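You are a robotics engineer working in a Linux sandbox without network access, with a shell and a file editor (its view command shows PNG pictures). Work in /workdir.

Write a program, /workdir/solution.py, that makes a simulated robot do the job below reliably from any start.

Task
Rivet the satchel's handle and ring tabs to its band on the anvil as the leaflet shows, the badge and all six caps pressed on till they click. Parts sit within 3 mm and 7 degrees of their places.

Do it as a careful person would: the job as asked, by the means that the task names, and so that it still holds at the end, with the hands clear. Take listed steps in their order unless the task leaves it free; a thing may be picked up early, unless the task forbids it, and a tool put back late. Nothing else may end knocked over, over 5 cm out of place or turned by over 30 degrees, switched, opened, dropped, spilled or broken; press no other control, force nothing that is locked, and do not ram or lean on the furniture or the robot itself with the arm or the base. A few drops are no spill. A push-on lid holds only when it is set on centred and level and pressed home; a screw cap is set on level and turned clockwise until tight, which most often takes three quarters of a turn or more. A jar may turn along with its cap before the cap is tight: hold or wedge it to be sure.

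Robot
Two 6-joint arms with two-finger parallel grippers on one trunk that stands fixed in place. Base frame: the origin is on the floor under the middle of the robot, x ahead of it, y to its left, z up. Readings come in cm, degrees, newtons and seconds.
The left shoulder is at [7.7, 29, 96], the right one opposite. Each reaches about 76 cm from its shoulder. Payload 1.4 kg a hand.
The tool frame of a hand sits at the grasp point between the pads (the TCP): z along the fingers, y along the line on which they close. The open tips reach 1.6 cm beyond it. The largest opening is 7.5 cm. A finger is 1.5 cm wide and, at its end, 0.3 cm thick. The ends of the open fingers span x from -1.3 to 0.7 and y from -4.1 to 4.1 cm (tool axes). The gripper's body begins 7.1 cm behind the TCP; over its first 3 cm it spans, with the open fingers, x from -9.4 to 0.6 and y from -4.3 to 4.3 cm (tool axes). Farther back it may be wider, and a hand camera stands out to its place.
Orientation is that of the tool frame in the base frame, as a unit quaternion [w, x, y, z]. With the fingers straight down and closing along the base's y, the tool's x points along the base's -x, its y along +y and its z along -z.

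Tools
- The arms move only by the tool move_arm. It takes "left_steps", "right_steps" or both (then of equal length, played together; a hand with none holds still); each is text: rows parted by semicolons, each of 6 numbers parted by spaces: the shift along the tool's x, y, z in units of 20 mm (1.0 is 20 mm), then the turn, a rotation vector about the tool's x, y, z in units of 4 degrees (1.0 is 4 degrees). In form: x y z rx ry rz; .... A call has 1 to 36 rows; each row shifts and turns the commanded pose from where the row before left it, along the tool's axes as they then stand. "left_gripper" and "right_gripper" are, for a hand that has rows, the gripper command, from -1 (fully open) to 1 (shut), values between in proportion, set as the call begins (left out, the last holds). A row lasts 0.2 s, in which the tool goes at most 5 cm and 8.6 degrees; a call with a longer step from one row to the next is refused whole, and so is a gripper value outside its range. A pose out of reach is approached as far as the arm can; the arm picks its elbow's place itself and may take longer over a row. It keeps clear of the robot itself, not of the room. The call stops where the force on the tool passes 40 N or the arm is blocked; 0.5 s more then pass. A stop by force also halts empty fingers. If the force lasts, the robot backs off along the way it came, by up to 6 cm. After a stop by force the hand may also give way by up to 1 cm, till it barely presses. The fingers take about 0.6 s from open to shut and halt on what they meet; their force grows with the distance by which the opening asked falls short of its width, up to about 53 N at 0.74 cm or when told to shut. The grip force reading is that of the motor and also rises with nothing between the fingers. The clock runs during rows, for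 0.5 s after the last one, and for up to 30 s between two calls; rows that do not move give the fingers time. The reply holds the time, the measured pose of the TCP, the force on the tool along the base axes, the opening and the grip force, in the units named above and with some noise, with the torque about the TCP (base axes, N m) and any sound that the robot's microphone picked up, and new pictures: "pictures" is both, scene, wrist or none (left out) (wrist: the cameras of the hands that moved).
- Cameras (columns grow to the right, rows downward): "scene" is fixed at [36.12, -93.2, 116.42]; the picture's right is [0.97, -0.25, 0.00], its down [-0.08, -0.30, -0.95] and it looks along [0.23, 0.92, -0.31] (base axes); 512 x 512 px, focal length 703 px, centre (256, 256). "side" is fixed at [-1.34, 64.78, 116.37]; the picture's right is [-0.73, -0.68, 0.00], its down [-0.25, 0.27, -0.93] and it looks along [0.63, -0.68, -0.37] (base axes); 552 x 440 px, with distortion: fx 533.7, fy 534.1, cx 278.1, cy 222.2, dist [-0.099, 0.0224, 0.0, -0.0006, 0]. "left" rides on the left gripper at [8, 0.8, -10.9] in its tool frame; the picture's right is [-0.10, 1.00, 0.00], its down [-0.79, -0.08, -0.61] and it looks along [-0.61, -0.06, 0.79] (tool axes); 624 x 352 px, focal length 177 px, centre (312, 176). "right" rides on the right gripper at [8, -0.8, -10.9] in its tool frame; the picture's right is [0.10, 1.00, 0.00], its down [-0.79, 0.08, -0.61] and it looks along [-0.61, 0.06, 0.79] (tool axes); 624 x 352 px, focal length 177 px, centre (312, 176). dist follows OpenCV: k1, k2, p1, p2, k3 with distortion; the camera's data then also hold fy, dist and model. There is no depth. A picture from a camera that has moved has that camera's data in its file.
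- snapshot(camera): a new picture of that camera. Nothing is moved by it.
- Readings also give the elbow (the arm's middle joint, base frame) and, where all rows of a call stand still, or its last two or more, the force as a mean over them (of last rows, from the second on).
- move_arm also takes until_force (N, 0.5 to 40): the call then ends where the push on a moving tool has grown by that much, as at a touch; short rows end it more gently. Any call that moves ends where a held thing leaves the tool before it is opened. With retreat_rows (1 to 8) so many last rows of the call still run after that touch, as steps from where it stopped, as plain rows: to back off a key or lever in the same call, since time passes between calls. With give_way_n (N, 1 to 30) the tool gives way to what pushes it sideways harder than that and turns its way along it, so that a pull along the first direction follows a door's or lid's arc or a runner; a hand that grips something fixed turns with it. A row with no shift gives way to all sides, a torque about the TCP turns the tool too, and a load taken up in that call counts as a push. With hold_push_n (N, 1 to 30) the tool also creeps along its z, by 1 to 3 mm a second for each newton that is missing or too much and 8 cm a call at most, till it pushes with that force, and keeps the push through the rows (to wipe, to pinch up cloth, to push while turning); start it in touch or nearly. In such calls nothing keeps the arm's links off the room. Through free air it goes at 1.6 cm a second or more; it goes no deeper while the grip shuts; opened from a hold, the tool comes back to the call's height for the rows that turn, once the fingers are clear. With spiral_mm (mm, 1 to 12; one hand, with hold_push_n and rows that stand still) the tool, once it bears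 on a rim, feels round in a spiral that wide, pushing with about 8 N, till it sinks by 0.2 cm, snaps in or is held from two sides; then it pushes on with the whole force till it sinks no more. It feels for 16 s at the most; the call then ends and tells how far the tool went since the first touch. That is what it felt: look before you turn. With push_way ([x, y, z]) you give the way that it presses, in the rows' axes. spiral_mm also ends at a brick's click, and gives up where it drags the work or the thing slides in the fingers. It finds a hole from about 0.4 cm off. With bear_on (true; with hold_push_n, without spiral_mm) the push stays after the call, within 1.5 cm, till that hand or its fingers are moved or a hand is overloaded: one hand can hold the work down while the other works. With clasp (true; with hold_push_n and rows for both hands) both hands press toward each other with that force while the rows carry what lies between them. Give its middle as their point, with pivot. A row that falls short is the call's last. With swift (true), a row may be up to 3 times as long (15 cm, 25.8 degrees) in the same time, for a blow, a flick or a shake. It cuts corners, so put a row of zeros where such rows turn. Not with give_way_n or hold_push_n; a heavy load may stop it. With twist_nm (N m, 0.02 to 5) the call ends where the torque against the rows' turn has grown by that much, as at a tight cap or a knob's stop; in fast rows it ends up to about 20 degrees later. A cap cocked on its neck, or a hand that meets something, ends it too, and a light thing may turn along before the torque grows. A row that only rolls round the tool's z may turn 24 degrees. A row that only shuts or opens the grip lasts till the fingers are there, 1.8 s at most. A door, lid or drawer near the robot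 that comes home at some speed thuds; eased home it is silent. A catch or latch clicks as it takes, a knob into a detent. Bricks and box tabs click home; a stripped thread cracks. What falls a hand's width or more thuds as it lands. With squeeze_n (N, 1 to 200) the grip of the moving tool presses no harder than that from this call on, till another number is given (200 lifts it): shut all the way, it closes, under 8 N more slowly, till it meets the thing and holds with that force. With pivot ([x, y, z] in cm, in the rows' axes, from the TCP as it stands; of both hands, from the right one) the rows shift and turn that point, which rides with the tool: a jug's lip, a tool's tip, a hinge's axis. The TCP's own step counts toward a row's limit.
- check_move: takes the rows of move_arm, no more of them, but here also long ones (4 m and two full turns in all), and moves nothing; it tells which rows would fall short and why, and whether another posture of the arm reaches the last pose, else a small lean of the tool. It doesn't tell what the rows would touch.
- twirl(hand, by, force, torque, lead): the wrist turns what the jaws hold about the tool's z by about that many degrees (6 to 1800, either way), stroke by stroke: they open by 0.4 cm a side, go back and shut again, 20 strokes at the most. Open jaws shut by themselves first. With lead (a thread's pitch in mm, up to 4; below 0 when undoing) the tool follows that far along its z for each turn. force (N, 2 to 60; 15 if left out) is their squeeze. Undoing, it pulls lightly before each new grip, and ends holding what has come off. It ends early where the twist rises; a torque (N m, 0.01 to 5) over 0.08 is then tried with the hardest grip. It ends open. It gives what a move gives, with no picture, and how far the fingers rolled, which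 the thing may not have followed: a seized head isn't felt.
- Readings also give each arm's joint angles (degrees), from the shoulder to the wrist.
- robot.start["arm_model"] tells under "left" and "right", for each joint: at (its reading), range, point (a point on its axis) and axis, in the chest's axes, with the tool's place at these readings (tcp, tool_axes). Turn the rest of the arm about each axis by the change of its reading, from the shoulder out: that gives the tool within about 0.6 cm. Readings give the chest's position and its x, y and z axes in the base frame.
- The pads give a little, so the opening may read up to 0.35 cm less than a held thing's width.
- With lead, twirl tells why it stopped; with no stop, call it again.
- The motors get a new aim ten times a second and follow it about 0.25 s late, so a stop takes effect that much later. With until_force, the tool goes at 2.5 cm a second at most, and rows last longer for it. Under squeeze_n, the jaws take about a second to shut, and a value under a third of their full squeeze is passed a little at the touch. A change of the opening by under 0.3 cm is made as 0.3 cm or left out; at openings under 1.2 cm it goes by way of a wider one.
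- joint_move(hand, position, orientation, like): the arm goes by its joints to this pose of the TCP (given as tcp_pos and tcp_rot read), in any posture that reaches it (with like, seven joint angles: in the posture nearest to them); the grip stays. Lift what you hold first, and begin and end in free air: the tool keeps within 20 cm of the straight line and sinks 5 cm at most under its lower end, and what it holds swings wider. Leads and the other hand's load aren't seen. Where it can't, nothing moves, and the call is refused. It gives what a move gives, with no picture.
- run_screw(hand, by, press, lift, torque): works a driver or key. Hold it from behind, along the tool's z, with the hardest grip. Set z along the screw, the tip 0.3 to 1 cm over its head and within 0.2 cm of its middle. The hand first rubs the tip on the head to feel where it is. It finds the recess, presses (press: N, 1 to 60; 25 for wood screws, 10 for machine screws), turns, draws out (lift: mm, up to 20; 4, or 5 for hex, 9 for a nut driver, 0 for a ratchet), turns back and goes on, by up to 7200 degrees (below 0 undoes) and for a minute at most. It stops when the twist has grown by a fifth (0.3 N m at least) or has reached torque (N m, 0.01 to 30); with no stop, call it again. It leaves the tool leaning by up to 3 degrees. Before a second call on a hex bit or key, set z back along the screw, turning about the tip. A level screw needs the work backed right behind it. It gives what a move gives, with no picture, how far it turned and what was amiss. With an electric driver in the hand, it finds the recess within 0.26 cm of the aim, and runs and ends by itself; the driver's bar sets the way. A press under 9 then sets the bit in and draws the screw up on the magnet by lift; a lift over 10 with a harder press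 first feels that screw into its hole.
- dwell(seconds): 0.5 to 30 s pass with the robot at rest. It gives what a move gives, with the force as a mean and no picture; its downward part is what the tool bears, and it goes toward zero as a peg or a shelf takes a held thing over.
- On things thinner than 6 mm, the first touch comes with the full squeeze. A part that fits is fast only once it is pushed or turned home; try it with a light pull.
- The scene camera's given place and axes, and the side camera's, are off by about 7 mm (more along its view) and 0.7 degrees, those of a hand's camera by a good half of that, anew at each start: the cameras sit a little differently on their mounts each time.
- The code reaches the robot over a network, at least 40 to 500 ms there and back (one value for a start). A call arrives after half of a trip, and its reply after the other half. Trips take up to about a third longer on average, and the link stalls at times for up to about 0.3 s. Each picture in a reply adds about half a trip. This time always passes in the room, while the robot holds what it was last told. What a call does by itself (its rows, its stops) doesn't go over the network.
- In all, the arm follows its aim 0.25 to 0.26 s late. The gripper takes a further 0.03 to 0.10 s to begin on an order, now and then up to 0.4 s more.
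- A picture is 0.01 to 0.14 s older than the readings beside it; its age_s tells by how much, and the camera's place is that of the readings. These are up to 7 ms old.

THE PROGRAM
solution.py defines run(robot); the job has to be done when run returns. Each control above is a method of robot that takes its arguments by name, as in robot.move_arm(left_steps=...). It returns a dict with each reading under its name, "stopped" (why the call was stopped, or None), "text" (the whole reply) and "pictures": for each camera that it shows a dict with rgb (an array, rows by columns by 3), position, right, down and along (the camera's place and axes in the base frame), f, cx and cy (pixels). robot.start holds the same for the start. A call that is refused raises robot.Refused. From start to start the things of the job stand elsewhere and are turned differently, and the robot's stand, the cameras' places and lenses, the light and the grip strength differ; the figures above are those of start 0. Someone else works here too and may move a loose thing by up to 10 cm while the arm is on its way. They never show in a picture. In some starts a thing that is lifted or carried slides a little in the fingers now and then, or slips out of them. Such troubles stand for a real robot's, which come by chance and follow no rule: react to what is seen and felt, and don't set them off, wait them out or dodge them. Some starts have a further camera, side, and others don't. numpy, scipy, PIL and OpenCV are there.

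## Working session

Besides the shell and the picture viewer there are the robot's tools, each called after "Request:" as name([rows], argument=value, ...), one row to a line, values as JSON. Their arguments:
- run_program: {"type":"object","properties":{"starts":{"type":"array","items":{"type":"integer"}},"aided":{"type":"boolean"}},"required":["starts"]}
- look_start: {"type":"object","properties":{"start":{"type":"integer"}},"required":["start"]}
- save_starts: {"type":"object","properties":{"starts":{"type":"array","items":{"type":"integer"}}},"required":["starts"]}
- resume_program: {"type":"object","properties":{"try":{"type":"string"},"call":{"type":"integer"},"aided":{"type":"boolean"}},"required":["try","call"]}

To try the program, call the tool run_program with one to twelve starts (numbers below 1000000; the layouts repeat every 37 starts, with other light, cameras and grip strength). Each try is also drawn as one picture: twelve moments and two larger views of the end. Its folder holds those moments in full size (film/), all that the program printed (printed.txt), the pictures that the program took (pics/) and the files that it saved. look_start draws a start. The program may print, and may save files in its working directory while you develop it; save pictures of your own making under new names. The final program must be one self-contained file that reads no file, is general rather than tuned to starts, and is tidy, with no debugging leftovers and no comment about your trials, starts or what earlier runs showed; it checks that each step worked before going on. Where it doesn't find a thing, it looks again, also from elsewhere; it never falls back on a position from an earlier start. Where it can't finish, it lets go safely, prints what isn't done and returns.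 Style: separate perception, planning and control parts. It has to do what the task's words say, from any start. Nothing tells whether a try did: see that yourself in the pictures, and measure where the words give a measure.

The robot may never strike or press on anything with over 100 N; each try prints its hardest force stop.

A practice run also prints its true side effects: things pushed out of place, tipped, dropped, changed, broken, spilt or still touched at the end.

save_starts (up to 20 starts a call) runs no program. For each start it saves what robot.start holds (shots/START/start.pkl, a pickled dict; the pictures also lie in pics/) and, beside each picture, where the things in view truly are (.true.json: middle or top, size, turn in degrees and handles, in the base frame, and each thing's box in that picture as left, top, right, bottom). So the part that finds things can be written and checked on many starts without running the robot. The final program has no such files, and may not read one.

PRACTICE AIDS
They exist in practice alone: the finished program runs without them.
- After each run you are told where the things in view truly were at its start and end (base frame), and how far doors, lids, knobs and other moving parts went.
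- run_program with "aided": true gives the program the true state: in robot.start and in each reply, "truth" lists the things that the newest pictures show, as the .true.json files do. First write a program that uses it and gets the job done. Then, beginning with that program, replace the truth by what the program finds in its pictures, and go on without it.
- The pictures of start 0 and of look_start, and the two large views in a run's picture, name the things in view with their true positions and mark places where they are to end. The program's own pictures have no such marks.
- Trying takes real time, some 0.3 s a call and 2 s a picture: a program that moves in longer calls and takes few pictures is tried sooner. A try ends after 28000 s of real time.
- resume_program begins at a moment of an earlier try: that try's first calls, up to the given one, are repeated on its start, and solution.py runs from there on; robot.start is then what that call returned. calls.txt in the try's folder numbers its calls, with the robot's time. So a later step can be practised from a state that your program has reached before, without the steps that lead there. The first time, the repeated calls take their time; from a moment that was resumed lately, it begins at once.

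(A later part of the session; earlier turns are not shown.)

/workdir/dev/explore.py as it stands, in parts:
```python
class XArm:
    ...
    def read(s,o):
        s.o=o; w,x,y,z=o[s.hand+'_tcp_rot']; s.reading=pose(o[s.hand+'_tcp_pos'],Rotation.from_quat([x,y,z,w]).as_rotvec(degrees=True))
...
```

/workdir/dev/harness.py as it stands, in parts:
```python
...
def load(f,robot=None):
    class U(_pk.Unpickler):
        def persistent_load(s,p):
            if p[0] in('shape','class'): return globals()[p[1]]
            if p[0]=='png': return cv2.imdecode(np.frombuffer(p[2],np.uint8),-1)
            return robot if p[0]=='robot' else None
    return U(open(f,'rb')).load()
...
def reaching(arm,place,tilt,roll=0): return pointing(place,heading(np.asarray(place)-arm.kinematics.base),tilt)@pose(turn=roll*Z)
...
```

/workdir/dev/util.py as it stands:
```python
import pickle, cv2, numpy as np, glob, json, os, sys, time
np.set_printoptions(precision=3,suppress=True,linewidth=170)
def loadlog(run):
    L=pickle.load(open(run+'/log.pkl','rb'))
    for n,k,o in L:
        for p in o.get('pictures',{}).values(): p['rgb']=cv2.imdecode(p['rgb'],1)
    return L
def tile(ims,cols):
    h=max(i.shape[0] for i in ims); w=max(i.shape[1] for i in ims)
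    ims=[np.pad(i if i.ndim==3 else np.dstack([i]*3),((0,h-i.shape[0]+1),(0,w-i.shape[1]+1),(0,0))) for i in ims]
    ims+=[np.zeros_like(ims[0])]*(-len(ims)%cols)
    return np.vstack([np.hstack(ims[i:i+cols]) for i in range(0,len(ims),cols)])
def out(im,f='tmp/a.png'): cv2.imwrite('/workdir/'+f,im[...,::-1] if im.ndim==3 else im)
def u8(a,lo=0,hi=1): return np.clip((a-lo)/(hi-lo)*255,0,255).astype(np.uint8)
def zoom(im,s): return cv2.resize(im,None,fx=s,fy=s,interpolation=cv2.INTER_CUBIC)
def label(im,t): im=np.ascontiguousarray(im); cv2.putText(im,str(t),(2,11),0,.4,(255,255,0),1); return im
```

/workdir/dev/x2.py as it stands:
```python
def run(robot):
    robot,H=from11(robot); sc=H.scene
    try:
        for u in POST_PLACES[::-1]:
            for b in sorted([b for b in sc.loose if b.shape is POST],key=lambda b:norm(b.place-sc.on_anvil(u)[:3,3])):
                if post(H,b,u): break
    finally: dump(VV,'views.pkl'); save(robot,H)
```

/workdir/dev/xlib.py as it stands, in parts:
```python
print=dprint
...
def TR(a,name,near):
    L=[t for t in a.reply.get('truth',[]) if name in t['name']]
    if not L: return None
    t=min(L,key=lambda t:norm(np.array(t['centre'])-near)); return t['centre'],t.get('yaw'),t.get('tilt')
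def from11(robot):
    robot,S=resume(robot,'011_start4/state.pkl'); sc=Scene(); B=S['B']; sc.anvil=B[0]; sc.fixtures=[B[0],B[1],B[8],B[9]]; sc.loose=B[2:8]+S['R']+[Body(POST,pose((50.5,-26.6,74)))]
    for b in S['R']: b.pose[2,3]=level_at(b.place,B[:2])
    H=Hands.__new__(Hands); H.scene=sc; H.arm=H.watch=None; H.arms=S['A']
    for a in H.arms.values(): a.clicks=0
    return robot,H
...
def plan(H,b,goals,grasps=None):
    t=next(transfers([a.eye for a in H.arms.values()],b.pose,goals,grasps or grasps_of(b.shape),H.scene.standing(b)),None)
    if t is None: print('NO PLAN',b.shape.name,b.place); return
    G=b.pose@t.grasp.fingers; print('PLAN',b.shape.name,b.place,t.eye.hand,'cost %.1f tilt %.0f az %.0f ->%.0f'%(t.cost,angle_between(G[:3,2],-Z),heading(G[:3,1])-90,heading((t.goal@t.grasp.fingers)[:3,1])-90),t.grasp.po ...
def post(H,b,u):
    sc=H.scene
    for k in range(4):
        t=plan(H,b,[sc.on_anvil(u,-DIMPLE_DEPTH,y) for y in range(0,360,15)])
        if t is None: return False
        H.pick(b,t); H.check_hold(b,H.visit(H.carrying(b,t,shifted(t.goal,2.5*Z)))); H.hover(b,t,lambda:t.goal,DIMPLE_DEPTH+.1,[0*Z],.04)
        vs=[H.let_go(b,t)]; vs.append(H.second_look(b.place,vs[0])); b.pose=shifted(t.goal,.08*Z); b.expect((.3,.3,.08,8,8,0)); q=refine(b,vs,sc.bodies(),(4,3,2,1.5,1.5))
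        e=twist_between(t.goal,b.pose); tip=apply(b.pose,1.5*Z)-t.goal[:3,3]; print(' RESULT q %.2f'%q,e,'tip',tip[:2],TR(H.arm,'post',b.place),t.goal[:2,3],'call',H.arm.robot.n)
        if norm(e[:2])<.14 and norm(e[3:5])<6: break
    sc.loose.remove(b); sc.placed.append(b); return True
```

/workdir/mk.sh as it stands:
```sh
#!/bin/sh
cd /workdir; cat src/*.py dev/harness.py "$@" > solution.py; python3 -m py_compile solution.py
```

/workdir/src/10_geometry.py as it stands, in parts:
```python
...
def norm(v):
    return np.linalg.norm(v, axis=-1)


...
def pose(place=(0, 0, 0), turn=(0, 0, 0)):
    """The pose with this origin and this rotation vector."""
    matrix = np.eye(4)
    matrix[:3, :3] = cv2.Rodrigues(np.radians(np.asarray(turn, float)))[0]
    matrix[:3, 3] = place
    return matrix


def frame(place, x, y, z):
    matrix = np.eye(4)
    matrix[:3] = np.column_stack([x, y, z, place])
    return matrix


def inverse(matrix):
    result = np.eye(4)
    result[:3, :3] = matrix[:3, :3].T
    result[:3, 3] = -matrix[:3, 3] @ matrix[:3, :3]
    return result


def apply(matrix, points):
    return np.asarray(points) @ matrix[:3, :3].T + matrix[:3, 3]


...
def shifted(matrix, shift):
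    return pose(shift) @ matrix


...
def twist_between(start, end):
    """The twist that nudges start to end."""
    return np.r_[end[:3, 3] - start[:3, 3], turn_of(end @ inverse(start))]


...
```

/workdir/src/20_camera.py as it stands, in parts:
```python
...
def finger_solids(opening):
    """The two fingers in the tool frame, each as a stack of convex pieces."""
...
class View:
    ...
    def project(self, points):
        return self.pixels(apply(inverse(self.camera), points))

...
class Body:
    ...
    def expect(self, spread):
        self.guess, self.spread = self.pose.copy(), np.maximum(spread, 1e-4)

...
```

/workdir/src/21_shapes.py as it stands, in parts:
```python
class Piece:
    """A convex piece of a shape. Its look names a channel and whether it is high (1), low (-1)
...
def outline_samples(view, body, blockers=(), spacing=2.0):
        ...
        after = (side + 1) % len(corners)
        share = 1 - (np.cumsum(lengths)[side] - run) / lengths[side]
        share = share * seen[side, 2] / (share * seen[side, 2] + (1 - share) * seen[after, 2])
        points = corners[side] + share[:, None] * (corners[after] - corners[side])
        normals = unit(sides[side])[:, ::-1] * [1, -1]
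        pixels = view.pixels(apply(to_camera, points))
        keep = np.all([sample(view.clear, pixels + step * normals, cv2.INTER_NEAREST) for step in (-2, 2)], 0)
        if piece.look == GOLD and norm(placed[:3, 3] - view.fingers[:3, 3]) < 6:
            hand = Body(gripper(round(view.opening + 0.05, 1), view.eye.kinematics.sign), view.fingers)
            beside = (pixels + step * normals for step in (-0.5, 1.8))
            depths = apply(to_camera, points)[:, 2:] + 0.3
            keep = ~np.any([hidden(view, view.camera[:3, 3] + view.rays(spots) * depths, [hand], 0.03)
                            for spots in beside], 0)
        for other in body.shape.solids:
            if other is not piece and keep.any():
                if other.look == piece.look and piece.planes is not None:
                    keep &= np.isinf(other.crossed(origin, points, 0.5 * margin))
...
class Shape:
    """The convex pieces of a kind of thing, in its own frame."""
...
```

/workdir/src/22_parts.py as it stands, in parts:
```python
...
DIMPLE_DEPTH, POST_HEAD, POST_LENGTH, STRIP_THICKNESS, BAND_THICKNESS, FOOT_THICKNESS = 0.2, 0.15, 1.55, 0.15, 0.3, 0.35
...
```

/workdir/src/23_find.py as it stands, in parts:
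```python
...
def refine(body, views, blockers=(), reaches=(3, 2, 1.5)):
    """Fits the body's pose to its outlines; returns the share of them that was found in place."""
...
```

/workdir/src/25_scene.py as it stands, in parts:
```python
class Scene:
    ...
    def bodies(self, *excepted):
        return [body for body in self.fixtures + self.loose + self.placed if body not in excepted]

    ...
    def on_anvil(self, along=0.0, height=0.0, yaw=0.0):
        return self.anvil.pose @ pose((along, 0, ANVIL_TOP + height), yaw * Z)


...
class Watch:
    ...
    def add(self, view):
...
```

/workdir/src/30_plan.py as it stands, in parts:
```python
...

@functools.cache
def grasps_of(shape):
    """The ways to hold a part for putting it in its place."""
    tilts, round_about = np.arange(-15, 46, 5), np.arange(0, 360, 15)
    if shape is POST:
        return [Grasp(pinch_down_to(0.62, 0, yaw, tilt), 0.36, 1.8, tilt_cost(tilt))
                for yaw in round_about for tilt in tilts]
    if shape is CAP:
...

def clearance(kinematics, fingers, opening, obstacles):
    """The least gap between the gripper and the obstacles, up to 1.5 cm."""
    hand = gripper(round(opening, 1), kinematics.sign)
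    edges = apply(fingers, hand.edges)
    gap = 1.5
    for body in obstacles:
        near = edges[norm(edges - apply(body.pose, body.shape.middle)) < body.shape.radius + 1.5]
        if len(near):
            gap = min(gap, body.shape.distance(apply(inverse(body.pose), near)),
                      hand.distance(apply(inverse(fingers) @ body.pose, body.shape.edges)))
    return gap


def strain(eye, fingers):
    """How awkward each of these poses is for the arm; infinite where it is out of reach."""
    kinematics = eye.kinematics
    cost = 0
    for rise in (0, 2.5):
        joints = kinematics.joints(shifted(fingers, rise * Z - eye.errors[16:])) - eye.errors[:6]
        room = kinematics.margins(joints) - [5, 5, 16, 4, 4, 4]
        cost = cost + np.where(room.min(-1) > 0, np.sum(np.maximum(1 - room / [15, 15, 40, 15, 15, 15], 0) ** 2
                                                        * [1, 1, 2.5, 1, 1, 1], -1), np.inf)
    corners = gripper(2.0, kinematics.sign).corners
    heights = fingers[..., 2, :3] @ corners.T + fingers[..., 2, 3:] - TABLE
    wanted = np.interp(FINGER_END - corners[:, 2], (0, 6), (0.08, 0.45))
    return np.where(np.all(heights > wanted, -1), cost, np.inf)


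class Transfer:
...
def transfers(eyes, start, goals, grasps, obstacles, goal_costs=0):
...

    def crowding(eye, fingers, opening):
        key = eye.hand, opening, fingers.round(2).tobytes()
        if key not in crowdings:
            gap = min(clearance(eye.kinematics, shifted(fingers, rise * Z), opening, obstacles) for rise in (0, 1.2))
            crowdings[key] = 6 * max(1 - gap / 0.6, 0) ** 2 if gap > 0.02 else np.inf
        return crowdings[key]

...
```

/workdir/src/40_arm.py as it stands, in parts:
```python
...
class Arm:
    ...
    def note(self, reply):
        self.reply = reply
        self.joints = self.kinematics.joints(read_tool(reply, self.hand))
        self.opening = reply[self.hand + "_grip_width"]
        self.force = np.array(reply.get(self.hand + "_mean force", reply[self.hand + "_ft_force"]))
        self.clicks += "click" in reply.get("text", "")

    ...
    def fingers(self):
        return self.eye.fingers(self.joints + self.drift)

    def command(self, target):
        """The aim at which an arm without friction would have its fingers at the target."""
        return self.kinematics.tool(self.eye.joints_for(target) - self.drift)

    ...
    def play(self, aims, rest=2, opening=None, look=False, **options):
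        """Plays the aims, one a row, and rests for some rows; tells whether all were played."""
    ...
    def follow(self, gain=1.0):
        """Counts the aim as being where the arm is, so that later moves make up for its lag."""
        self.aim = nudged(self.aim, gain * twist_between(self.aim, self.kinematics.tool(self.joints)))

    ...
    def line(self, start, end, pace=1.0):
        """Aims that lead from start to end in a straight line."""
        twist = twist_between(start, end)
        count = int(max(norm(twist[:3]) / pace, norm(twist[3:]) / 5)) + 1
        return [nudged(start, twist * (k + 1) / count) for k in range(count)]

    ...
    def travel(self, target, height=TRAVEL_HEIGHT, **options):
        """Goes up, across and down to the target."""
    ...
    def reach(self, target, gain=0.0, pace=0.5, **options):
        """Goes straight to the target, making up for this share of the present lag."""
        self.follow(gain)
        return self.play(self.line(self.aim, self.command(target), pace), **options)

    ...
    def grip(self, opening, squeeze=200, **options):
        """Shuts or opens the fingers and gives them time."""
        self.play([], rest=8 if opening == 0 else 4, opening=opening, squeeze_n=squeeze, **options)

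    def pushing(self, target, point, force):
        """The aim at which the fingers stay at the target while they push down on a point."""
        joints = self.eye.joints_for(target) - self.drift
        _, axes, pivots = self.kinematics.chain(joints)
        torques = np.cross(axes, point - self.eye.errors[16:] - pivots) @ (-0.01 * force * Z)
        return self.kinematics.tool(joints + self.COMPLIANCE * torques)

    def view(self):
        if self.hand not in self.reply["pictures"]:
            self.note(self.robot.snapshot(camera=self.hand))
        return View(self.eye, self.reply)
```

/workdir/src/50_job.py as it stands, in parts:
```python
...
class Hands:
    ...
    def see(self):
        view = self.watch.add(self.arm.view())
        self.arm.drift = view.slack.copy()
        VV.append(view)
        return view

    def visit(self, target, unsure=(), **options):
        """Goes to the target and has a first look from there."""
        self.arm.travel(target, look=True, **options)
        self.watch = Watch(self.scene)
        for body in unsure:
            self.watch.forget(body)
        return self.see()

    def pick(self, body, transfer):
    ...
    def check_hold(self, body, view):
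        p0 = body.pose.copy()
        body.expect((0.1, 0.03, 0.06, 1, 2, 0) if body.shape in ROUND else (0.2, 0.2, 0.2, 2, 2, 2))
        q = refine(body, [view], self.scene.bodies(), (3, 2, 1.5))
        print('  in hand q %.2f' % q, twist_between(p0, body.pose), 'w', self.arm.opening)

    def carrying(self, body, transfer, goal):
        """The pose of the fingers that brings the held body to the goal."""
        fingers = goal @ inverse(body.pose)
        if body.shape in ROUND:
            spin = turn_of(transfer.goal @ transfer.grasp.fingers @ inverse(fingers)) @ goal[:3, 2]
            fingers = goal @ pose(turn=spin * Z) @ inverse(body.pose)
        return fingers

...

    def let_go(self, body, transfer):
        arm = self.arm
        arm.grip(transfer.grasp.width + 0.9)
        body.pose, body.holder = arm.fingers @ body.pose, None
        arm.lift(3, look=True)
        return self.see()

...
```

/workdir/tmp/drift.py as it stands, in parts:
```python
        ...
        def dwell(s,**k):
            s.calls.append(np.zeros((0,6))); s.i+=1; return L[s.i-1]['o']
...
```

```bash
cd /workdir && python3 - <<'E'
s=open('src/22_parts.py').read()
a=s.index('@functools.cache\ndef gripper')
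s=s[:a]+'''@functools.cache
def gripper(opening, with_camera=True):
    """The gripper in the tool frame."""
    body = list(itertools.product((-9.4, 1.0), (-4.6, 4.6), (-7.1, -16)))
    camera = list(itertools.product((7.6, 10.0), (-2.0, 2.0), (-10.4, -13.6)))
    return Shape("gripper", [Piece(corners) for corners in finger_solids(opening) + [body] + [camera] * with_camera])
'''
open('src/22_parts.py','w').write(s)
s=open('src/21_shapes.py').read()
s=s.replace('gripper(round(view.opening + 0.05, 1), view.eye.kinematics.sign)','gripper(round(view.opening, 1), False)')
open('src/21_shapes.py','w').write(s)
s=open('src/30_plan.py').read()
s=s.replace('gripper(round(opening, 1), kinematics.sign)','gripper(round(opening, 1))').replace('gripper(2.0, kinematics.sign)','gripper(2.0)').replace('def clearance(kinematics, fingers','def clearance(fingers').replace('clearance(eye.kinematics, shifted','clearance(shifted')
s=s.replace('def crowding(eye, fingers, opening)','def crowding(fingers, opening)').replace('key = eye.hand, opening','key = opening').replace('crowding(eye, ','crowding(')
open('src/30_plan.py','w').write(s)
s=open('src/40_arm.py').read()
s=s.replace('self.note(self.robot.snapshot(camera=self.hand))','self.play([], rest=1, look=True)')
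open('src/40_arm.py','w').write(s)
E
cat > dev/x3.py <<'E'
def run(robot):
    robot,H=from11(robot); a=H.arms['right']; T=reaching(a,(40,-12,85),15); a.travel(T)
    def test(name,f,n=5):
        D=[]
        for k in range(n):
            a.reach(shifted(T,.6*Z),.5); a.reach(T,.5); p=a.fingers; f(k); D.append(twist_between(p,a.fingers)[:3]*10)
        print(name,np.array(D).round(1).tolist(),'w',a.opening)
    test('still1',lambda k:a.play([],rest=1)); test('still8',lambda k:a.play([],rest=8))
    test('grip8',lambda k:a.play([],rest=8,opening=(1,2.5)[k%2]))
    test('grip1',lambda k:a.play([],rest=1,opening=(1,2.5)[k%2]))
    test('same grip',lambda k:a.play([],rest=4,opening=1))
    test('squeeze',lambda k:a.play([],rest=8,opening=(0,2.5)[k%2],squeeze_n=30))
    test('dwell',lambda k:a.note(robot.dwell(seconds=2)))
    test('look',lambda k:a.play([],rest=1,look=True),3)
E
./mk.sh dev/xlib.py dev/x3.py
```

```text
(no output)
```

Request:
resume_program(try="011_start4", call=23, aided=true)

```text
start 4: the program ran to its end; ended at 229 s after 115 calls; force stops 0; side effects: none; picture: runs/021_start4/film.png
truly, at the start (base frame, cm): stiffening strip middle [47.9, 24.6, 76.1], turned -12.0 degrees; leather band middle [46.5, 18.0, 76.2], turned -12.0 degrees; rivet post middle [32.1, -9.2, 74.8], turned 42.0 degrees; rivet post middle [53.7, -29.2, 74.8], turned 164.0 degrees; rivet post middle [58.3, -28.6, 74.8], turned 136.0 degrees; rivet post middle [43.7, -26.7, 76.0], turned 90.0 degrees; rivet post middle [28.6, -22.9, 74.8], turned -14.0 degrees; rivet post middle [50.6, -26.6, 74.8], turned 11.0 degrees; leather handle middle [60.0, -12.8, 76.7], turned 90.0 degrees; ring tab middle [30.5, -31.5, 75.5], turned 86.0 degrees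; ring tab middle [36.1, 8.5, 75.5], turned -14.0 degrees; rivet cap middle [40.2, -21.5, 74.5], turned -1.0 degrees; rivet cap middle [54.4, -13.8, 74.5], turned -117.0 degrees; rivet cap middle [34.0, -14.3, 74.5], turned 100.0 degrees; rivet cap middle [52.9, -23.0, 74.5], turned -72.0 degrees; rivet cap middle [37.5, -17.2, 74.5], turned 142.0 degrees
truly, at the end (base frame, cm): stiffening strip middle [47.9, 24.6, 76.1], turned -12.0 degrees; leather band middle [46.5, 18.0, 76.2], turned -12.0 degrees; rivet post middle [32.1, -9.2, 74.8], turned 42.0 degrees; rivet post middle [53.7, -29.2, 74.8], turned 164.0 degrees; rivet post middle [58.3, -28.6, 74.8], turned 136.0 degrees; rivet post middle [43.7, -26.7, 76.0], turned 90.0 degrees; rivet post middle [28.6, -22.9, 74.8], turned -14.0 degrees; rivet post middle [50.6, -26.6, 74.8], turned 11.0 degrees; leather handle middle [60.0, -12.8, 76.7], turned 90.0 degrees; ring tab middle [30.5, -31.5, 75.5], turned 86.0 degrees; ring tab middle [36.1, 8.5, 75.5], turned -14.0 degrees; rivet cap middle [40.2, -21.5, 74.5], turned -1.0 degrees; rivet cap middle [54.4, -13.8, 74.5], turned -117.0 degrees; rivet cap middle [34.0, -14.3, 74.5], turned 100.0 degrees; rivet cap middle [52.9, -23.0, 74.5], turned -72.0 degrees; rivet cap middle [37.5, -17.2, 74.5], turned 142.0 degrees
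```

```bash
cd /workdir; cat runs/021_start4/dev.txt
```

```text
still1 [[0.0, 0.0, 0.0], [0.0, 0.0, 0.0], [-0.1, 0.0, 0.0], [0.0, 0.0, 0.0], [0.0, 0.0, 0.0]] w 7.5
still8 [[-0.1, 0.0, 0.0], [0.0, 0.0, 0.0], [0.0, 0.0, 0.0], [0.0, 0.0, 0.0], [-0.0, -0.0, -0.1]] w 7.5
grip8 [[-0.1, 0.0, -0.4], [0.1, -0.1, -0.0], [-0.1, 0.1, 0.0], [-0.5, -0.3, -1.9], [0.4, 0.3, -0.2]] w 0.99
grip1 [[0.0, 0.0, 0.0], [-0.2, -0.3, -0.7], [-1.0, -1.0, -2.4], [0.6, -0.0, -0.1], [0.1, -0.1, -1.3]] w 0.99
same grip [[0.0, 0.0, 0.0], [0.0, 0.0, 0.0], [-0.1, 0.0, -0.1], [0.0, 0.0, 0.0], [-0.1, 0.0, 0.0]] w 0.99
squeeze [[0.3, 0.2, -0.5], [0.4, 0.3, -0.3], [-0.5, -0.0, -1.6], [-0.2, -0.2, -0.2], [-0.3, -0.2, -0.8]] w 0.0
dwell [[-0.1, 0.0, 0.0], [-0.1, 0.0, -0.0], [0.0, 0.0, 0.0], [-0.0, -0.1, 0.0], [0.0, 0.0, 0.0]] w 0.0
look [[0.0, 0.0, 0.0], [-0.0, -0.0, -0.1], [0.0, 0.0, 0.1]] w 0.0
```

```bash
cd /workdir && ./mk.sh dev/xlib.py dev/x2.py
```

```text
(no output)
```

Request:
resume_program(try="011_start4", call=23, aided=true)

```text
start 4: the program ran to its end; ended at 726 s after 340 calls; force stops 0; side effects: none; picture: runs/022_start4/film.png
truly, at the start (base frame, cm): stiffening strip middle [47.9, 24.6, 76.1], turned -12.0 degrees; leather band middle [46.5, 18.0, 76.2], turned -12.0 degrees; rivet post middle [32.1, -9.2, 74.8], turned 42.0 degrees; rivet post middle [53.7, -29.2, 74.8], turned 164.0 degrees; rivet post middle [58.3, -28.6, 74.8], turned 136.0 degrees; rivet post middle [43.7, -26.7, 76.0], turned 90.0 degrees; rivet post middle [28.6, -22.9, 74.8], turned -14.0 degrees; rivet post middle [50.6, -26.6, 74.8], turned 11.0 degrees; leather handle middle [60.0, -12.8, 76.7], turned 90.0 degrees; ring tab middle [30.5, -31.5, 75.5], turned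 86.0 degrees; ring tab middle [36.1, 8.5, 75.5], turned -14.0 degrees; rivet cap middle [40.2, -21.5, 74.5], turned -1.0 degrees; rivet cap middle [54.4, -13.8, 74.5], turned -117.0 degrees; rivet cap middle [34.0, -14.3, 74.5], turned 100.0 degrees; rivet cap middle [52.9, -23.0, 74.5], turned -72.0 degrees; rivet cap middle [37.5, -17.2, 74.5], turned 142.0 degrees
truly, at the end (base frame, cm): stiffening strip middle [47.9, 24.6, 76.1], turned -12.0 degrees; leather band middle [46.5, 18.0, 76.2], turned -12.0 degrees; rivet post middle [47.4, 6.8, 76.9], turned -172.0 degrees; rivet post middle [47.4, -13.6, 77.2], turned 31.0 degrees; rivet post middle [47.5, -15.6, 77.2], turned -148.0 degrees; rivet post middle [47.6, 1.4, 77.2], turned 147.0 degrees; rivet post middle [47.5, -18.2, 77.2], turned 62.0 degrees; rivet post middle [47.5, 3.5, 77.2], turned 14.0 degrees; leather handle middle [60.0, -12.8, 76.7], turned 90.0 degrees; ring tab middle [30.5, -31.5, 75.5], turned 86.0 degrees; rivet cap middle [40.2, -21.5, 74.5], turned -1.0 degrees; rivet cap middle [54.4, -13.8, 74.5], turned -117.0 degrees; rivet cap middle [34.0, -14.3, 74.5], turned 100.0 degrees; rivet cap middle [52.9, -23.0, 74.5], turned -72.0 degrees; rivet cap middle [37.5, -17.2, 74.5], turned 142.0 degrees; rivet cap middle [37.0, -2.7, 74.5], turned 33.0 degrees
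```

```bash
cd /workdir; cat runs/022_start4/dev.txt | grep -v 'in hand' | cut -c1-150 | sed 's/ F .*//; s/moved .* vs/vs/'; grep 'in hand' runs/022_start4/dev.txt | head -12
```

```text
PLAN post [31.93 -9.3  74.  ] left cost 0.2 tilt 0 az 45 ->75 [0.19 0.19 0.62]
 at grasp q 1.00 0.92 [-0.05  0.05 -0.    0.    0.   -0.  ] err [ 0.02  0.01  0.01 -0.08 -0.03  0.12]
 shut w 0.3 vs plan [ 0.07 -0.   -0.23  0.31 -0.1   0.16] []
  hover calls 7 errors [-0.   -0.05  0.06]
 RESULT q 0.29 [-0.06  0.27  0.14 -2.61  0.86 -0.  ] tip [-0.03  0.33] ([47.6, 7.3, 76.9], -30.0, 95) [47.37  6.06] call 46
PLAN post [47.31  6.33 76.54] left cost 0.2 tilt 3 az 75 ->75 [0.19 0.19 0.62]
 at grasp q 0.59 0.57 [ 0.14  0.63 -0.   -0.   -0.   -0.  ] err [ 0.1   0.04  0.08 -0.26 -0.07  0.04]
 shut w 0.03 vs plan [ 0.1   0.    0.39 -0.05 -0.42  0.1 ] []
  hover calls 7 errors [0.06 0.03 0.17]
  hover calls 5 errors [-0.09 -0.03 -0.18]
  hover calls 4 errors [ 0.04  0.02 -0.14]
 RESULT q 0.31 [-0.02  0.24  0.13  1.63  2.84 -0.01] tip [0.06 0.2 ] ([47.6, 7.3, 76.9], -29.0, 95) [47.37  6.06] call 83
PLAN post [47.35  6.3  76.53] left cost 0.3 tilt 12 az -30 ->-15 [ 0.17 -0.29  0.8 ]
 at grasp q 0.30 0.29 [ 0.14  0.02  0.   -0.   -0.    0.  ] err [ 0.05  0.08  0.03  0.09 -0.13 -0.04]
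 shut w 0.09 vs plan [ 0.03  0.    0.02 -0.28 -0.01  0.12] []
  hover calls 2 errors [-0.01  0.02  0.1 ]
 RESULT q 0.29 [0.06 0.19 0.1  2.42 2.37 0.02] tip [0.13 0.13] ([47.5, 6.9, 76.9], -174.0, 96) [47.37  6.06] call 99
PLAN post [47.43  6.25 76.5 ] left cost 0.3 tilt 12 az -15 ->-15 [ 0.17 -0.29  0.8 ]
 at grasp q 0.40 0.33 [ 0.26  0.19 -0.    0.    0.   -0.  ] err [-0.09 -0.06  0.02 -0.17 -0.01 -0.27]
 shut w 0.09 vs plan [ 0.03 -0.   -0.    0.05  0.21  0.05] []
  hover calls 9 errors [ 0.13 -0.14  0.02]
  hover calls 9 errors [-0.22  0.08  0.02]
  hover calls 9 errors [-0.15  0.05  0.03]
  hover calls 9 errors [ 0.44 -0.16 -0.18]
 RESULT q 0.49 [-0.12  0.35  0.12  4.3  -1.16 -0.02] tip [-0.15  0.24] ([47.4, 6.8, 76.9], -172.0, 96) [47.37  6.06] call 149
PLAN post [ 50.41 -26.34  73.99] right cost 4.9 tilt 20 az 0 ->30 [0.33 0.   0.86]
 at grasp q 0.75 0.94 [-0.23 -0.43 -0.    0.    0.   -0.  ] err [ 0.12 -0.05  0.07  0.09 -0.17 -0.06]
 shut w 0.33 vs plan [ 0.14  0.   -0.01 -0.21  0.31 -0.15] []
  hover calls 2 errors [ 0.03 -0.04  0.06]
 RESULT q 0.78 [  0.15  -0.02   0.11  -4.39 -11.33  -0.  ] tip [-0.14  0.1 ] ([47.5, 3.6, 77.3], 42.0, 14) [47.38  3.56] call 168
PLAN post [47.53  3.54 76.51] left cost 0.4 tilt 27 az -15 ->-30 [ 0.24 -0.24  0.8 ]
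 at grasp q 0.95 0.96 [-0.06  0.07 -0.    0.   -0.    0.  ] err [-0.1   0.01 -0.09  0.1   0.13 -0.09]
 shut w 0.3 vs plan [-0.12 -0.    0.06  0.06 -0.23 -0.02] []
  hover calls 5 errors [-0.02  0.1  -0.17]
  hover calls 2 errors [0.06 0.08 0.01]
  hover calls 5 errors [ 0.09  0.06 -0.02]
  hover calls 6 errors [-0.04 -0.01  0.09]
 RESULT q 0.89 [ 0.01  0.07  0.02 -1.35 -5.22 -0.  ] tip [-0.12  0.11] ([47.5, 3.5, 77.2], 14.0, 0) [47.38  3.56] call 208
PLAN post [ 43.52 -26.55  75.2 ] right cost 0.6 tilt 20 az -30 ->30 [ 0.28 -0.16  0.86]
 at grasp q 0.88 0.82 [ 0.11 -0.27  0.   -0.    0.   -0.  ] err [ 0.06 -0.06  0.04  0.08 -0.05  0.04]
 shut w 0.3 vs plan [ 0.07 -0.   -0.07  0.06  0.06 -0.09] []
  hover calls 4 errors [-0.03  0.05  0.01]
 RESULT q 0.90 [-0.2  -0.02  0.03 -2.38 13.09 -0.  ] tip [0.14 0.04] ([47.5, 1.5, 77.3], 148.0, 13) [47.39  1.46] call 227
PLAN post [47.19  1.44 76.43] left cost 1.0 tilt 17 az 0 ->0 [ 0.15 -0.26  0.97]
 at grasp q 0.95 0.96 [-0.    0.05 -0.    0.    0.   -0.  ] err [-0.09  0.12 -0.11  0.31  0.2  -0.02]
 shut w 0.33 vs plan [-0.05  0.01 -0.03 -0.3  -0.13  0.17] []
  hover calls 4 errors [-0.01 -0.11 -0.07]
  hover calls 5 errors [0.05 0.04 0.03]
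  hover calls 6 errors [ 0.    0.07 -0.02]
  hover calls 5 errors [-0.06 -0.07 -0.08]
 RESULT q 0.92 [-0.34  0.14  0.05 -0.23 16.73 -0.01] tip [0.09 0.14] ([47.4, 1.5, 77.3], 138.0, 15) [47.39  1.46] call 267
PLAN post [47.04  1.6  76.45] left cost 1.2 tilt 18 az 0 ->15 [ 0.14 -0.25  1.02]
 at grasp q 1.00 1.00 [ 0.  0. -0. -0.  0. -0.] err [-0.02  0.03 -0.07 -0.08 -0.16 -0.08]
 shut w 0.33 vs plan [-0.06  0.   -0.14 -0.12  0.07  0.01] []
  hover calls 7 errors [ 0.01  0.1  -0.22]
  hover calls 7 errors [-0.05 -0.02  0.15]
 RESULT q 0.91 [-0.04  0.07  0.02  1.8   3.94 -0.  ] tip [0.06 0.02] ([47.6, 1.4, 77.2], 147.0, 0) [47.39  1.46] call 295
PLAN post [ 53.56 -29.1   73.98] right cost 0.1 tilt 0 az -105 ->-240 [-0.07 -0.25  0.62]
 at grasp q 0.89 0.95 [ 0.09 -0.23 -0.   -0.   -0.    0.  ] err [ 0.01  0.03 -0.09  0.01  0.19  0.25]
 shut w 0.3 vs plan [ 0.01  0.   -0.23 -0.16  0.03  0.12] []
  hover calls 2 errors [ 0.   -0.04  0.06]
 RESULT q 0.95 [-0.05 -0.08  0.   -0.31 -1.28  0.  ] tip [-0.08 -0.07] ([47.4, -13.6, 77.2], 31.0, 0) [ 47.44 -13.54] call 316
PLAN post [ 58.38 -28.71  73.98] right cost 0.6 tilt 25 az 15 ->-270 [0.31 0.08 0.92]
 at grasp q 0.84 0.88 [-0.12 -0.01 -0.   -0.   -0.   -0.  ] err [ 0.07 -0.04 -0.06  0.05  0.13  0.08]
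 shut w 0.3 vs plan [-0.1  -0.   -0.15 -0.    0.04 -0.02] []
  hover calls 8 errors [-0.01  0.09 -0.07]
  hover calls 7 errors [0.01 0.01 0.03]
 RESULT q 0.88 [ 0.03 -0.13  0.01 -4.95 -0.09  0.  ] tip [0.02 0.  ] ([47.5, -15.6, 77.2], -148.0, 0) [ 47.44 -15.64] call 345
PLAN post [ 28.56 -23.06  73.99] right cost 0.3 tilt 5 az 15 ->-270 [0.17 0.05 0.67]
 at grasp q 1.00 0.87 [-0.13 -0.01 -0.    0.   -0.    0.  ] err [-0.08 -0.05  0.06 -0.1   0.3  -0.09]
 shut w 0.3 vs plan [-0.06 -0.    0.01  0.03 -0.12  0.06] []
  hover calls 4 errors [-0.02  0.05 -0.02]
 RESULT q 0.81 [-0.02 -0.11  0.03 -3.11 -1.76 -0.  ] tip [-0.06 -0.02] ([47.5, -18.2, 77.2], 62.0, 0) [ 47.45 -18.14] call 363
saved state.pkl call 363
  in hand q 0.75 [-0.03  0.01 -0.   -0.07 -0.49 -0.  ] w 0.3
  in hand q 0.75 [-0.07  0.01 -0.01 -0.06 -0.26  0.  ] w 0.3
  in hand q 0.88 [-0.04  0.   -0.   -0.1  -0.48  0.  ] w 0.3
  in hand q 0.88 [ 0.   -0.01  0.   -0.11 -0.5  -0.  ] w 0.3
  in hand q 0.75 [-0.01  0.    0.   -0.03 -0.65  0.  ] w 0.3
  in hand q 0.69 [-0.04  0.04  0.    0.09  0.09 -0.  ] w 0.03
  in hand q 0.21 [ 0.04 -0.03  0.01 -0.04 -0.06 -0.  ] w 0.03
  in hand q 0.43 [ 0.06  0.01  0.01  0.01 -0.16  0.  ] w 0.03
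  in hand q 0.15 [-0.06  0.01 -0.01 -0.    0.05  0.  ] w 0.03
  in hand q 0.08 [-0.02  0.01 -0.    0.01 -0.03  0.  ] w 0.03
  in hand q 0.00 [0. 0. 0. 0. 0. 0.] w 0.03
  in hand q 0.00 [-0.02  0.   -0.   -0.   -0.    0.  ] w 0.03
```

```bash
cd /workdir && cat > tmp/t.py <<'E'
import sys; sys.path.insert(0,'/workdir/dev')
from off import *
VV=load('/workdir/runs/022_start4/views.pkl'); ims=[]; S=load('/workdir/runs/022_start4/state.pkl'); sc=S['H'].scene
for i in (2,4,5,6,7,8):
    v=VV[i]; p=sc.on_anvil(12.1,.5)[:3,3] if i>3 else apply(v.fingers,(0.3,0,1.6)); c=v.project(p).astype(int)
    ims.append(label(zoom(v.raw[c[1]-26:c[1]+26,c[0]-26:c[0]+26],5),'%d'%i)); print(i,v.opening,v.fingers[:3,3],v.slack)
out(tile(ims,3))
E
python3 tmp/t.py; sed -n 38,48p runs/022_start4/calls.txt | cut -c1-250
```

```text
2 0.3 [32.09 -8.98 75.99] [0.19 0.07 0.1  0.   0.11 0.01]
4 0.3 [47.85  6.34 80.95] [-0.01 -0.01 -0.04 -0.07  0.08  0.01]
5 0.3 [47.36  6.36 78.94] [-0.02 -0.01 -0.05 -0.04  0.07  0.01]
6 0.3 [47.48  6.3  78.73] [ 0.01  0.03 -0.04 -0.08  0.04  0.01]
7 1.32 [47.34  6.43 81.22] [ 0.02  0.05 -0.   -0.13  0.06  0.02]
8 5.01 [47.07  5.9  83.06] [-0.01  0.07 -0.07 -0.01  0.24  0.16]
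38 92.2 s move_arm
39 93.4 s move_arm
40 94.6 s move_arm
41 95.8 s move_arm
42 96.6 s move_arm
43 98.4 s move_arm
44 100.8 s move_arm
45 109.0 s move_arm
46 110.6 s move_arm
47 118.8 s move_arm
48 120.8 s move_arm
```

View /workdir/tmp/a.png

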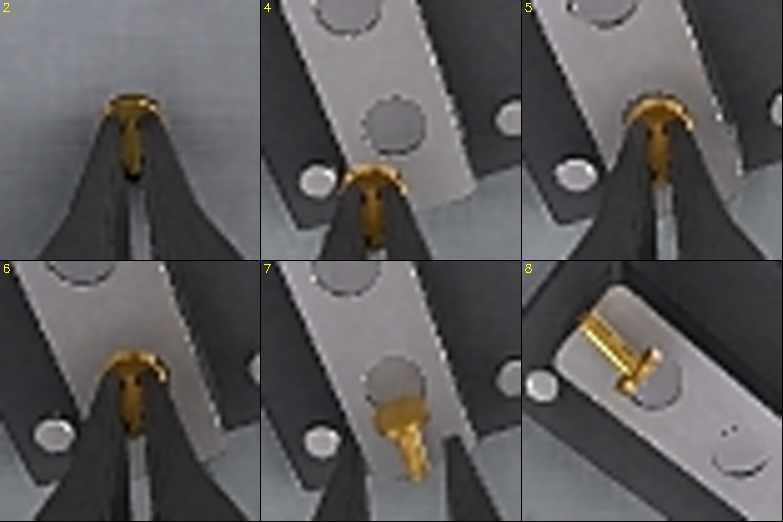

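```bash
cd /workdir && python3 - <<'E'
s=open('/workdir/src/40_arm.py').read()
s=s.replace('''    def view(self)''','''    def touch(self, target, point, force=1.6, clear=0.3, **options):
        """Hops onto the target and leans on it lightly; returns how far off the point then is."""
        held = apply(inverse(target), point)
        above, down = self.command(shifted(target, clear * Z)), self.command(target)
        rise = shifted(self.aim, max(above[2, 3] + 0.2 - self.aim[2, 3], 0) * Z)
        self.play([rise, *self.line(rise, above, 0.4), *self.line(above, down, 0.2),
                   *self.line(down, self.pushing(target, point, force), 0.25)], **options)
        return apply(self.fingers, held) - point

    def allow_for(self, error):
        """Makes later moves end this much less far sideways."""
        self.aim = shifted(self.aim, error * [1, 1, 0])

    def view(self)''')
open('/workdir/src/40_arm.py','w').write(s)
s=open('/workdir/src/50_job.py').read()
s=s.replace('''        view = self.watch.add(self.arm.view())
''','''        view = self.arm.view(); t0=_time.process_time(), _time.time()
        self.watch.add(view); TT.append((_time.process_time()-t0[0], _time.time()-t0[1]))
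''')
s=s.replace('''    def let_go(self''','''    def come_down(self, body, transfer, goal):
        """Brings the held body down to the goal in short steps, learning the arm's lag."""
        for step, extra in enumerate((1.0, 0.5, 0.0)):
            self.arm.reach(self.carrying(body, transfer, shifted(goal, extra * Z)), 1 / (step + 1))

    def touch(self, body, transfer, goal, **options):
        """Sets the held body down lightly at the goal; returns where it got to, from the goal."""
        error = self.arm.touch(self.carrying(body, transfer, goal), goal[:3, 3], **options)
        self.arm.allow_for(0.5 * error)
        print('   touch', error, self.arm.force)
        return error

    def trust_level(self, body, level):
        """Slides the held body along the camera's line of sight until its origin is on this level."""
        fingers = self.arm.fingers
        place = apply(fingers, body.place)
        ray = place - (fingers @ inverse(self.arm.eye.grip))[:3, 3]
        shift = ray * np.clip(level - place[2], -0.3, 0.3) / min(ray[2], -0.35 * norm(ray))
        print('   ray shift', shift)
        body.pose = shifted(body.pose, (*shift[:2], level - place[2]) @ fingers[:3, :3])

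    def seat_post(self, post, transfer):
        """Feels for the dimple: a post that is in it stands lower than one on its rim."""
        rim = shifted(transfer.goal, DIMPLE_DEPTH * Z)
        inward = self.scene.anvil.pose[:3, 0] * np.sign((self.scene.anvil.place - rim[:3, 3]) @ self.scene.anvil.pose[:3, 0])
        beside = shifted(rim, 0.45 * inward)
        self.come_down(post, transfer, shifted(beside, 0.6 * Z))
        self.touch(post, transfer, beside, force=2.2, look=True)
        self.check_hold(post, self.see())
        self.trust_level(post, rim[2, 3])
        for attempt in range(16):
            offset = 0.045 * np.sqrt(attempt) * np.array([np.cos(2.4 * attempt), np.sin(2.4 * attempt), 0])
            if self.touch(post, transfer, shifted(rim, offset), force=2.2)[2] < -0.55 * DIMPLE_DEPTH:
                return True
        return False

    def let_go(self''')
s=s.replace('''        arm.grip(transfer.grasp.width + 0.9)
''','''        arm.follow()
        arm.grip(transfer.grasp.width + 0.9)
''')
open('/workdir/src/50_job.py','w').write(s)
s=open('/workdir/dev/xlib.py').read()
a=s.index('def post(')
s=s[:a]+'''TT=[]
def post(H,b,u):
    sc=H.scene
    for k in range(1):
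        t=plan(H,b,[sc.on_anvil(u,-DIMPLE_DEPTH,y) for y in range(0,360,15)])
        if t is None: return False
        H.pick(b,t); H.check_hold(b,H.visit(H.carrying(b,t,shifted(t.goal,2.5*Z)))); H.seat_post(b,t)
        vs=[H.let_go(b,t)]; b.pose=t.goal.copy(); b.expect((.3,.3,.02,8,8,0)); q=refine(b,vs,sc.bodies(),(4,3,2,1.5,1.5))
        e=twist_between(t.goal,b.pose); tip=apply(b.pose,1.5*Z)-t.goal[:3,3]; print(' RESULT q %.2f'%q,e,'tip',tip[:2],TR(H.arm,'post',b.place),t.goal[:2,3],'call',H.arm.robot.n,np.mean(TT,0))
    sc.loose.remove(b); sc.placed.append(b); return True
'''
open('/workdir/dev/xlib.py','w').write(s)
s=open('/workdir/src/50_job.py').read()
s=s.replace('''        arm.follow()
        arm.grip(transfer.grasp.width + 0.9)
''','''        arm.grip(transfer.grasp.width + 0.9)
''')
open('/workdir/src/50_job.py','w').write(s)
E
./mk.sh dev/xlib.py dev/x2.py
```

```text
(no output)
```

```bash
cd /workdir && python3 - <<'E'
s=open('/workdir/src/50_job.py').read()
s=s.replace('''        arm.grip(transfer.grasp.width + 0.9)
        body.pose, body.holder = arm.fingers @ body.pose, None
''','''        body.pose, body.holder = arm.fingers @ body.pose, None
        arm.reach(shifted(arm.fingers, 0.1 * Z), opening=transfer.grasp.width + 0.9, rest=3)
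''')
open('/workdir/src/50_job.py','w').write(s)
E
./mk.sh dev/xlib.py dev/x2.py
```

```text
(no output)
```

Request:
resume_program(try="011_start4", call=23, aided=true)

```text
start 4: the program ran to its end; ended at 393 s after 129 calls; force stops 0; side effects: none; picture: runs/023_start4/film.png
truly, at the start (base frame, cm): stiffening strip middle [47.9, 24.6, 76.1], turned -12.0 degrees; leather band middle [46.5, 18.0, 76.2], turned -12.0 degrees; rivet post middle [32.1, -9.2, 74.8], turned 42.0 degrees; rivet post middle [53.7, -29.2, 74.8], turned 164.0 degrees; rivet post middle [58.3, -28.6, 74.8], turned 136.0 degrees; rivet post middle [43.7, -26.7, 76.0], turned 90.0 degrees; rivet post middle [28.6, -22.9, 74.8], turned -14.0 degrees; rivet post middle [50.6, -26.6, 74.8], turned 11.0 degrees; leather handle middle [60.0, -12.8, 76.7], turned 90.0 degrees; ring tab middle [30.5, -31.5, 75.5], turned 86.0 degrees; ring tab middle [36.1, 8.5, 75.5], turned -14.0 degrees; rivet cap middle [40.2, -21.5, 74.5], turned -1.0 degrees; rivet cap middle [54.4, -13.8, 74.5], turned -117.0 degrees; rivet cap middle [34.0, -14.3, 74.5], turned 100.0 degrees; rivet cap middle [52.9, -23.0, 74.5], turned -72.0 degrees; rivet cap middle [37.5, -17.2, 74.5], turned 142.0 degrees
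truly, at the end (base frame, cm): stiffening strip middle [47.9, 24.6, 76.1], turned -12.0 degrees; leather band middle [46.5, 18.0, 76.2], turned -12.0 degrees; rivet post middle [47.5, 6.0, 77.3], turned 67.0 degrees; rivet post middle [47.4, -13.5, 77.2], turned 29.0 degrees; rivet post middle [47.4, -15.6, 77.2], turned 167.0 degrees; rivet post middle [47.5, -18.1, 77.2], turned -119.0 degrees; leather handle middle [60.0, -12.8, 76.7], turned 90.0 degrees; ring tab middle [30.5, -31.5, 75.5], turned 86.0 degrees; ring tab middle [36.1, 8.5, 75.5], turned -14.0 degrees; rivet cap middle [40.2, -21.5, 74.5], turned -1.0 degrees; rivet cap middle [54.4, -13.8, 74.5], turned -117.0 degrees; rivet cap middle [34.0, -14.3, 74.5], turned 100.0 degrees; rivet cap middle [52.9, -23.0, 74.5], turned -72.0 degrees; rivet cap middle [37.5, -17.2, 74.5], turned 142.0 degrees; rivet cap middle [37.0, -2.7, 74.5], turned 33.0 degrees; oval badge middle [39.9, -10.8, 75.6], turned -82.0 degrees
```

```bash
cd /workdir; cat runs/023_start4/dev.txt | grep -v 'in hand\|shut w\|at grasp' | cut -c1-170
```

```text
PLAN post [31.93 -9.3  74.  ] left cost 0.2 tilt 0 az 45 ->75 [0.19 0.19 0.62]
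   touch [ 0.04 -0.04 -0.11] [ 0.87 -0.59  3.24]
   ray shift [-0.02 -0.05  0.1 ]
   touch [-0.09 -0.15 -0.01] [ 0.38 -0.22  2.75]
   touch [-0.05 -0.07 -0.03] [-1.1   0.25  1.94]
   touch [ 0.12 -0.07 -0.04] [-0.28 -0.03  2.43]
   touch [-0.16  0.08 -0.04] [-0.63  0.01  3.  ]
   touch [ 0.14  0.06 -0.05] [-1.56  0.59  1.8 ]
   touch [-0.18  0.1  -0.03] [-0.4   0.16  2.25]
   touch [ 0.11 -0.06 -0.05] [ 0.34 -0.01  3.56]
   touch [ 0.01  0.02 -0.05] [-1.28  0.7   2.61]
   touch [ 0.02 -0.09 -0.04] [ 0.89 -0.46  3.25]
   touch [-0.1   0.05 -0.01] [-0.15  0.28  2.35]
   touch [ 0.13  0.04 -0.06] [ 0.84 -0.05  3.73]
   touch [-0.08 -0.09 -0.06] [-0.26  0.08  2.57]
   touch [ 0.15 -0.02 -0.08] [-1.06  0.48  3.02]
   touch [-0.14 -0.03 -0.07] [-0.93  0.36  2.15]
   touch [-0.16 -0.01 -0.06] [0.31 0.34 3.21]
   touch [ 0.17 -0.01 -0.08] [-0.36  0.6   1.75]
 RESULT q 0.83 [ 0.03 -0.12 -0.   -2.66 -0.39 -0.  ] tip [ 0.02 -0.05] ([47.5, 6.0, 77.3], 67.0, 15) [47.37  6.06] call 55 [0.21 0.21]
PLAN post [ 50.37 -26.69  74.  ] right cost 4.5 tilt 20 az 0 ->30 [0.33 0.   0.86]
   touch [ 0.03 -0.11 -0.04] [-0.75 -0.6   1.6 ]
   ray shift [ 0.01  0.   -0.01]
   touch [ 0.01 -0.07 -0.01] [0.33 0.25 3.13]
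   touch [ 0.01 -0.04 -0.01] [-0.86 -1.36  1.62]
   touch [ 0.05  0.04 -0.01] [-0.73 -0.47  2.01]
   touch [ 0.01  0.05 -0.03] [-0.09 -0.02  3.01]
   touch [-0.15  0.01 -0.01] [-0.23 -0.68  1.68]
   touch [-0.11  0.03 -0.22] [ 0.07 -0.14  2.13]
 RESULT q 0.96 [ 0.03  0.01 -0.   -0.18  0.83 -0.  ] tip [0.05 0.01] ([47.5, 3.5, 77.2], 41.0, 0) [47.38  3.56] call 76 [0.2 0.2]
PLAN post [ 43.63 -26.84  75.2 ] right cost 0.6 tilt 20 az -30 ->30 [ 0.28 -0.16  0.86]
   touch [-0.06  0.11 -0.11] [0.09 0.35 2.98]
   ray shift [-0.08 -0.05  0.08]
   touch [0.05 0.01 0.05] [-0.28 -0.41  3.12]
   touch [ 0.03 -0.09 -0.01] [-0.72 -0.31  2.6 ]
   touch [ 0.01  0.02 -0.01] [0.07 0.   3.26]
   touch [-0.04 -0.07 -0.02] [0.11 0.47 2.99]
   touch [ 0.01  0.1  -0.15] [0.19 0.31 2.57]
 RESULT q 1.00 [ 0.07 -0.01 -0.   -1.24  2.19  0.  ] tip [0.12 0.02] ([47.5, 1.4, 77.2], 157.0, 0) [47.39  1.46] call 96 [0.2 0.2]
PLAN post [ 53.59 -29.38  74.  ] right cost 0.1 tilt 0 az -105 ->-240 [-0.07 -0.25  0.62]
   touch [0.   0.07 0.01] [1.06 0.78 3.05]
   ray shift [ 0.   -0.01  0.01]
   touch [-0.04  0.07  0.01] [0.43 0.97 3.46]
   touch [ 0.01  0.   -0.2 ] [-0.29 -0.22  1.76]
 RESULT q 1.00 [ 0.01 -0.    0.    2.58 -0.81 -0.  ] tip [-0.01 -0.07] ([47.4, -13.5, 77.2], 29.0, 0) [ 47.44 -13.54] call 113 [0.19 0.19]
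PLAN post [ 58.25 -28.73  73.99] right cost 0.5 tilt 20 az 0 ->30 [0.33 0.   0.86]
   touch [ 0.   -0.02 -0.01] [-0.53 -0.53  2.62]
   ray shift [ 0.01  0.01 -0.01]
   touch [0.09 0.07 0.01] [-0.97  0.09  2.67]
   touch [-0.06  0.13 -0.  ] [-0.55 -0.39  4.75]
   touch [-0.04  0.14 -0.  ] [0.09 0.06 2.89]
   touch [ 0.05 -0.01 -0.01] [-0.41 -0.23  3.42]
   touch [-0.01 -0.09 -0.19] [-1.17 -0.55  1.78]
 RESULT q 0.91 [ 0.04 -0.02 -0.    5.78 -9.38  0.  ] tip [-0.21 -0.17] ([47.4, -15.6, 77.2], 167.0, 0) [ 47.44 -15.64] call 133 [0.19 0.19]
PLAN post [ 28.51 -23.11  74.  ] right cost 0.3 tilt 5 az 15 ->-90 [0.17 0.05 0.67]
   touch [ 0.02 -0.03 -0.15] [-1.02 -0.42  1.46]
   ray shift [-0.01  0.07  0.15]
   touch [-0.09  0.24 -0.02] [-0.53 -0.21  2.46]
   touch [ 0.06  0.11 -0.03] [ 0.54 -0.37  3.35]
   touch [ 0.15  0.06 -0.01] [-1.54 -0.21  2.26]
   touch [-0.03 -0.07 -0.01] [-0.81 -0.51  2.89]
   touch [-0.03 -0.03 -0.24] [-0.41 -0.22  2.88]
 RESULT q 0.94 [-0.01 -0.1  -0.   -4.52 -1.67 -0.  ] tip [-0.06  0.02] ([47.5, -18.1, 77.2], -119.0, 0) [ 47.45 -18.14] call 152 [0.19 0.19]
saved state.pkl call 152
```

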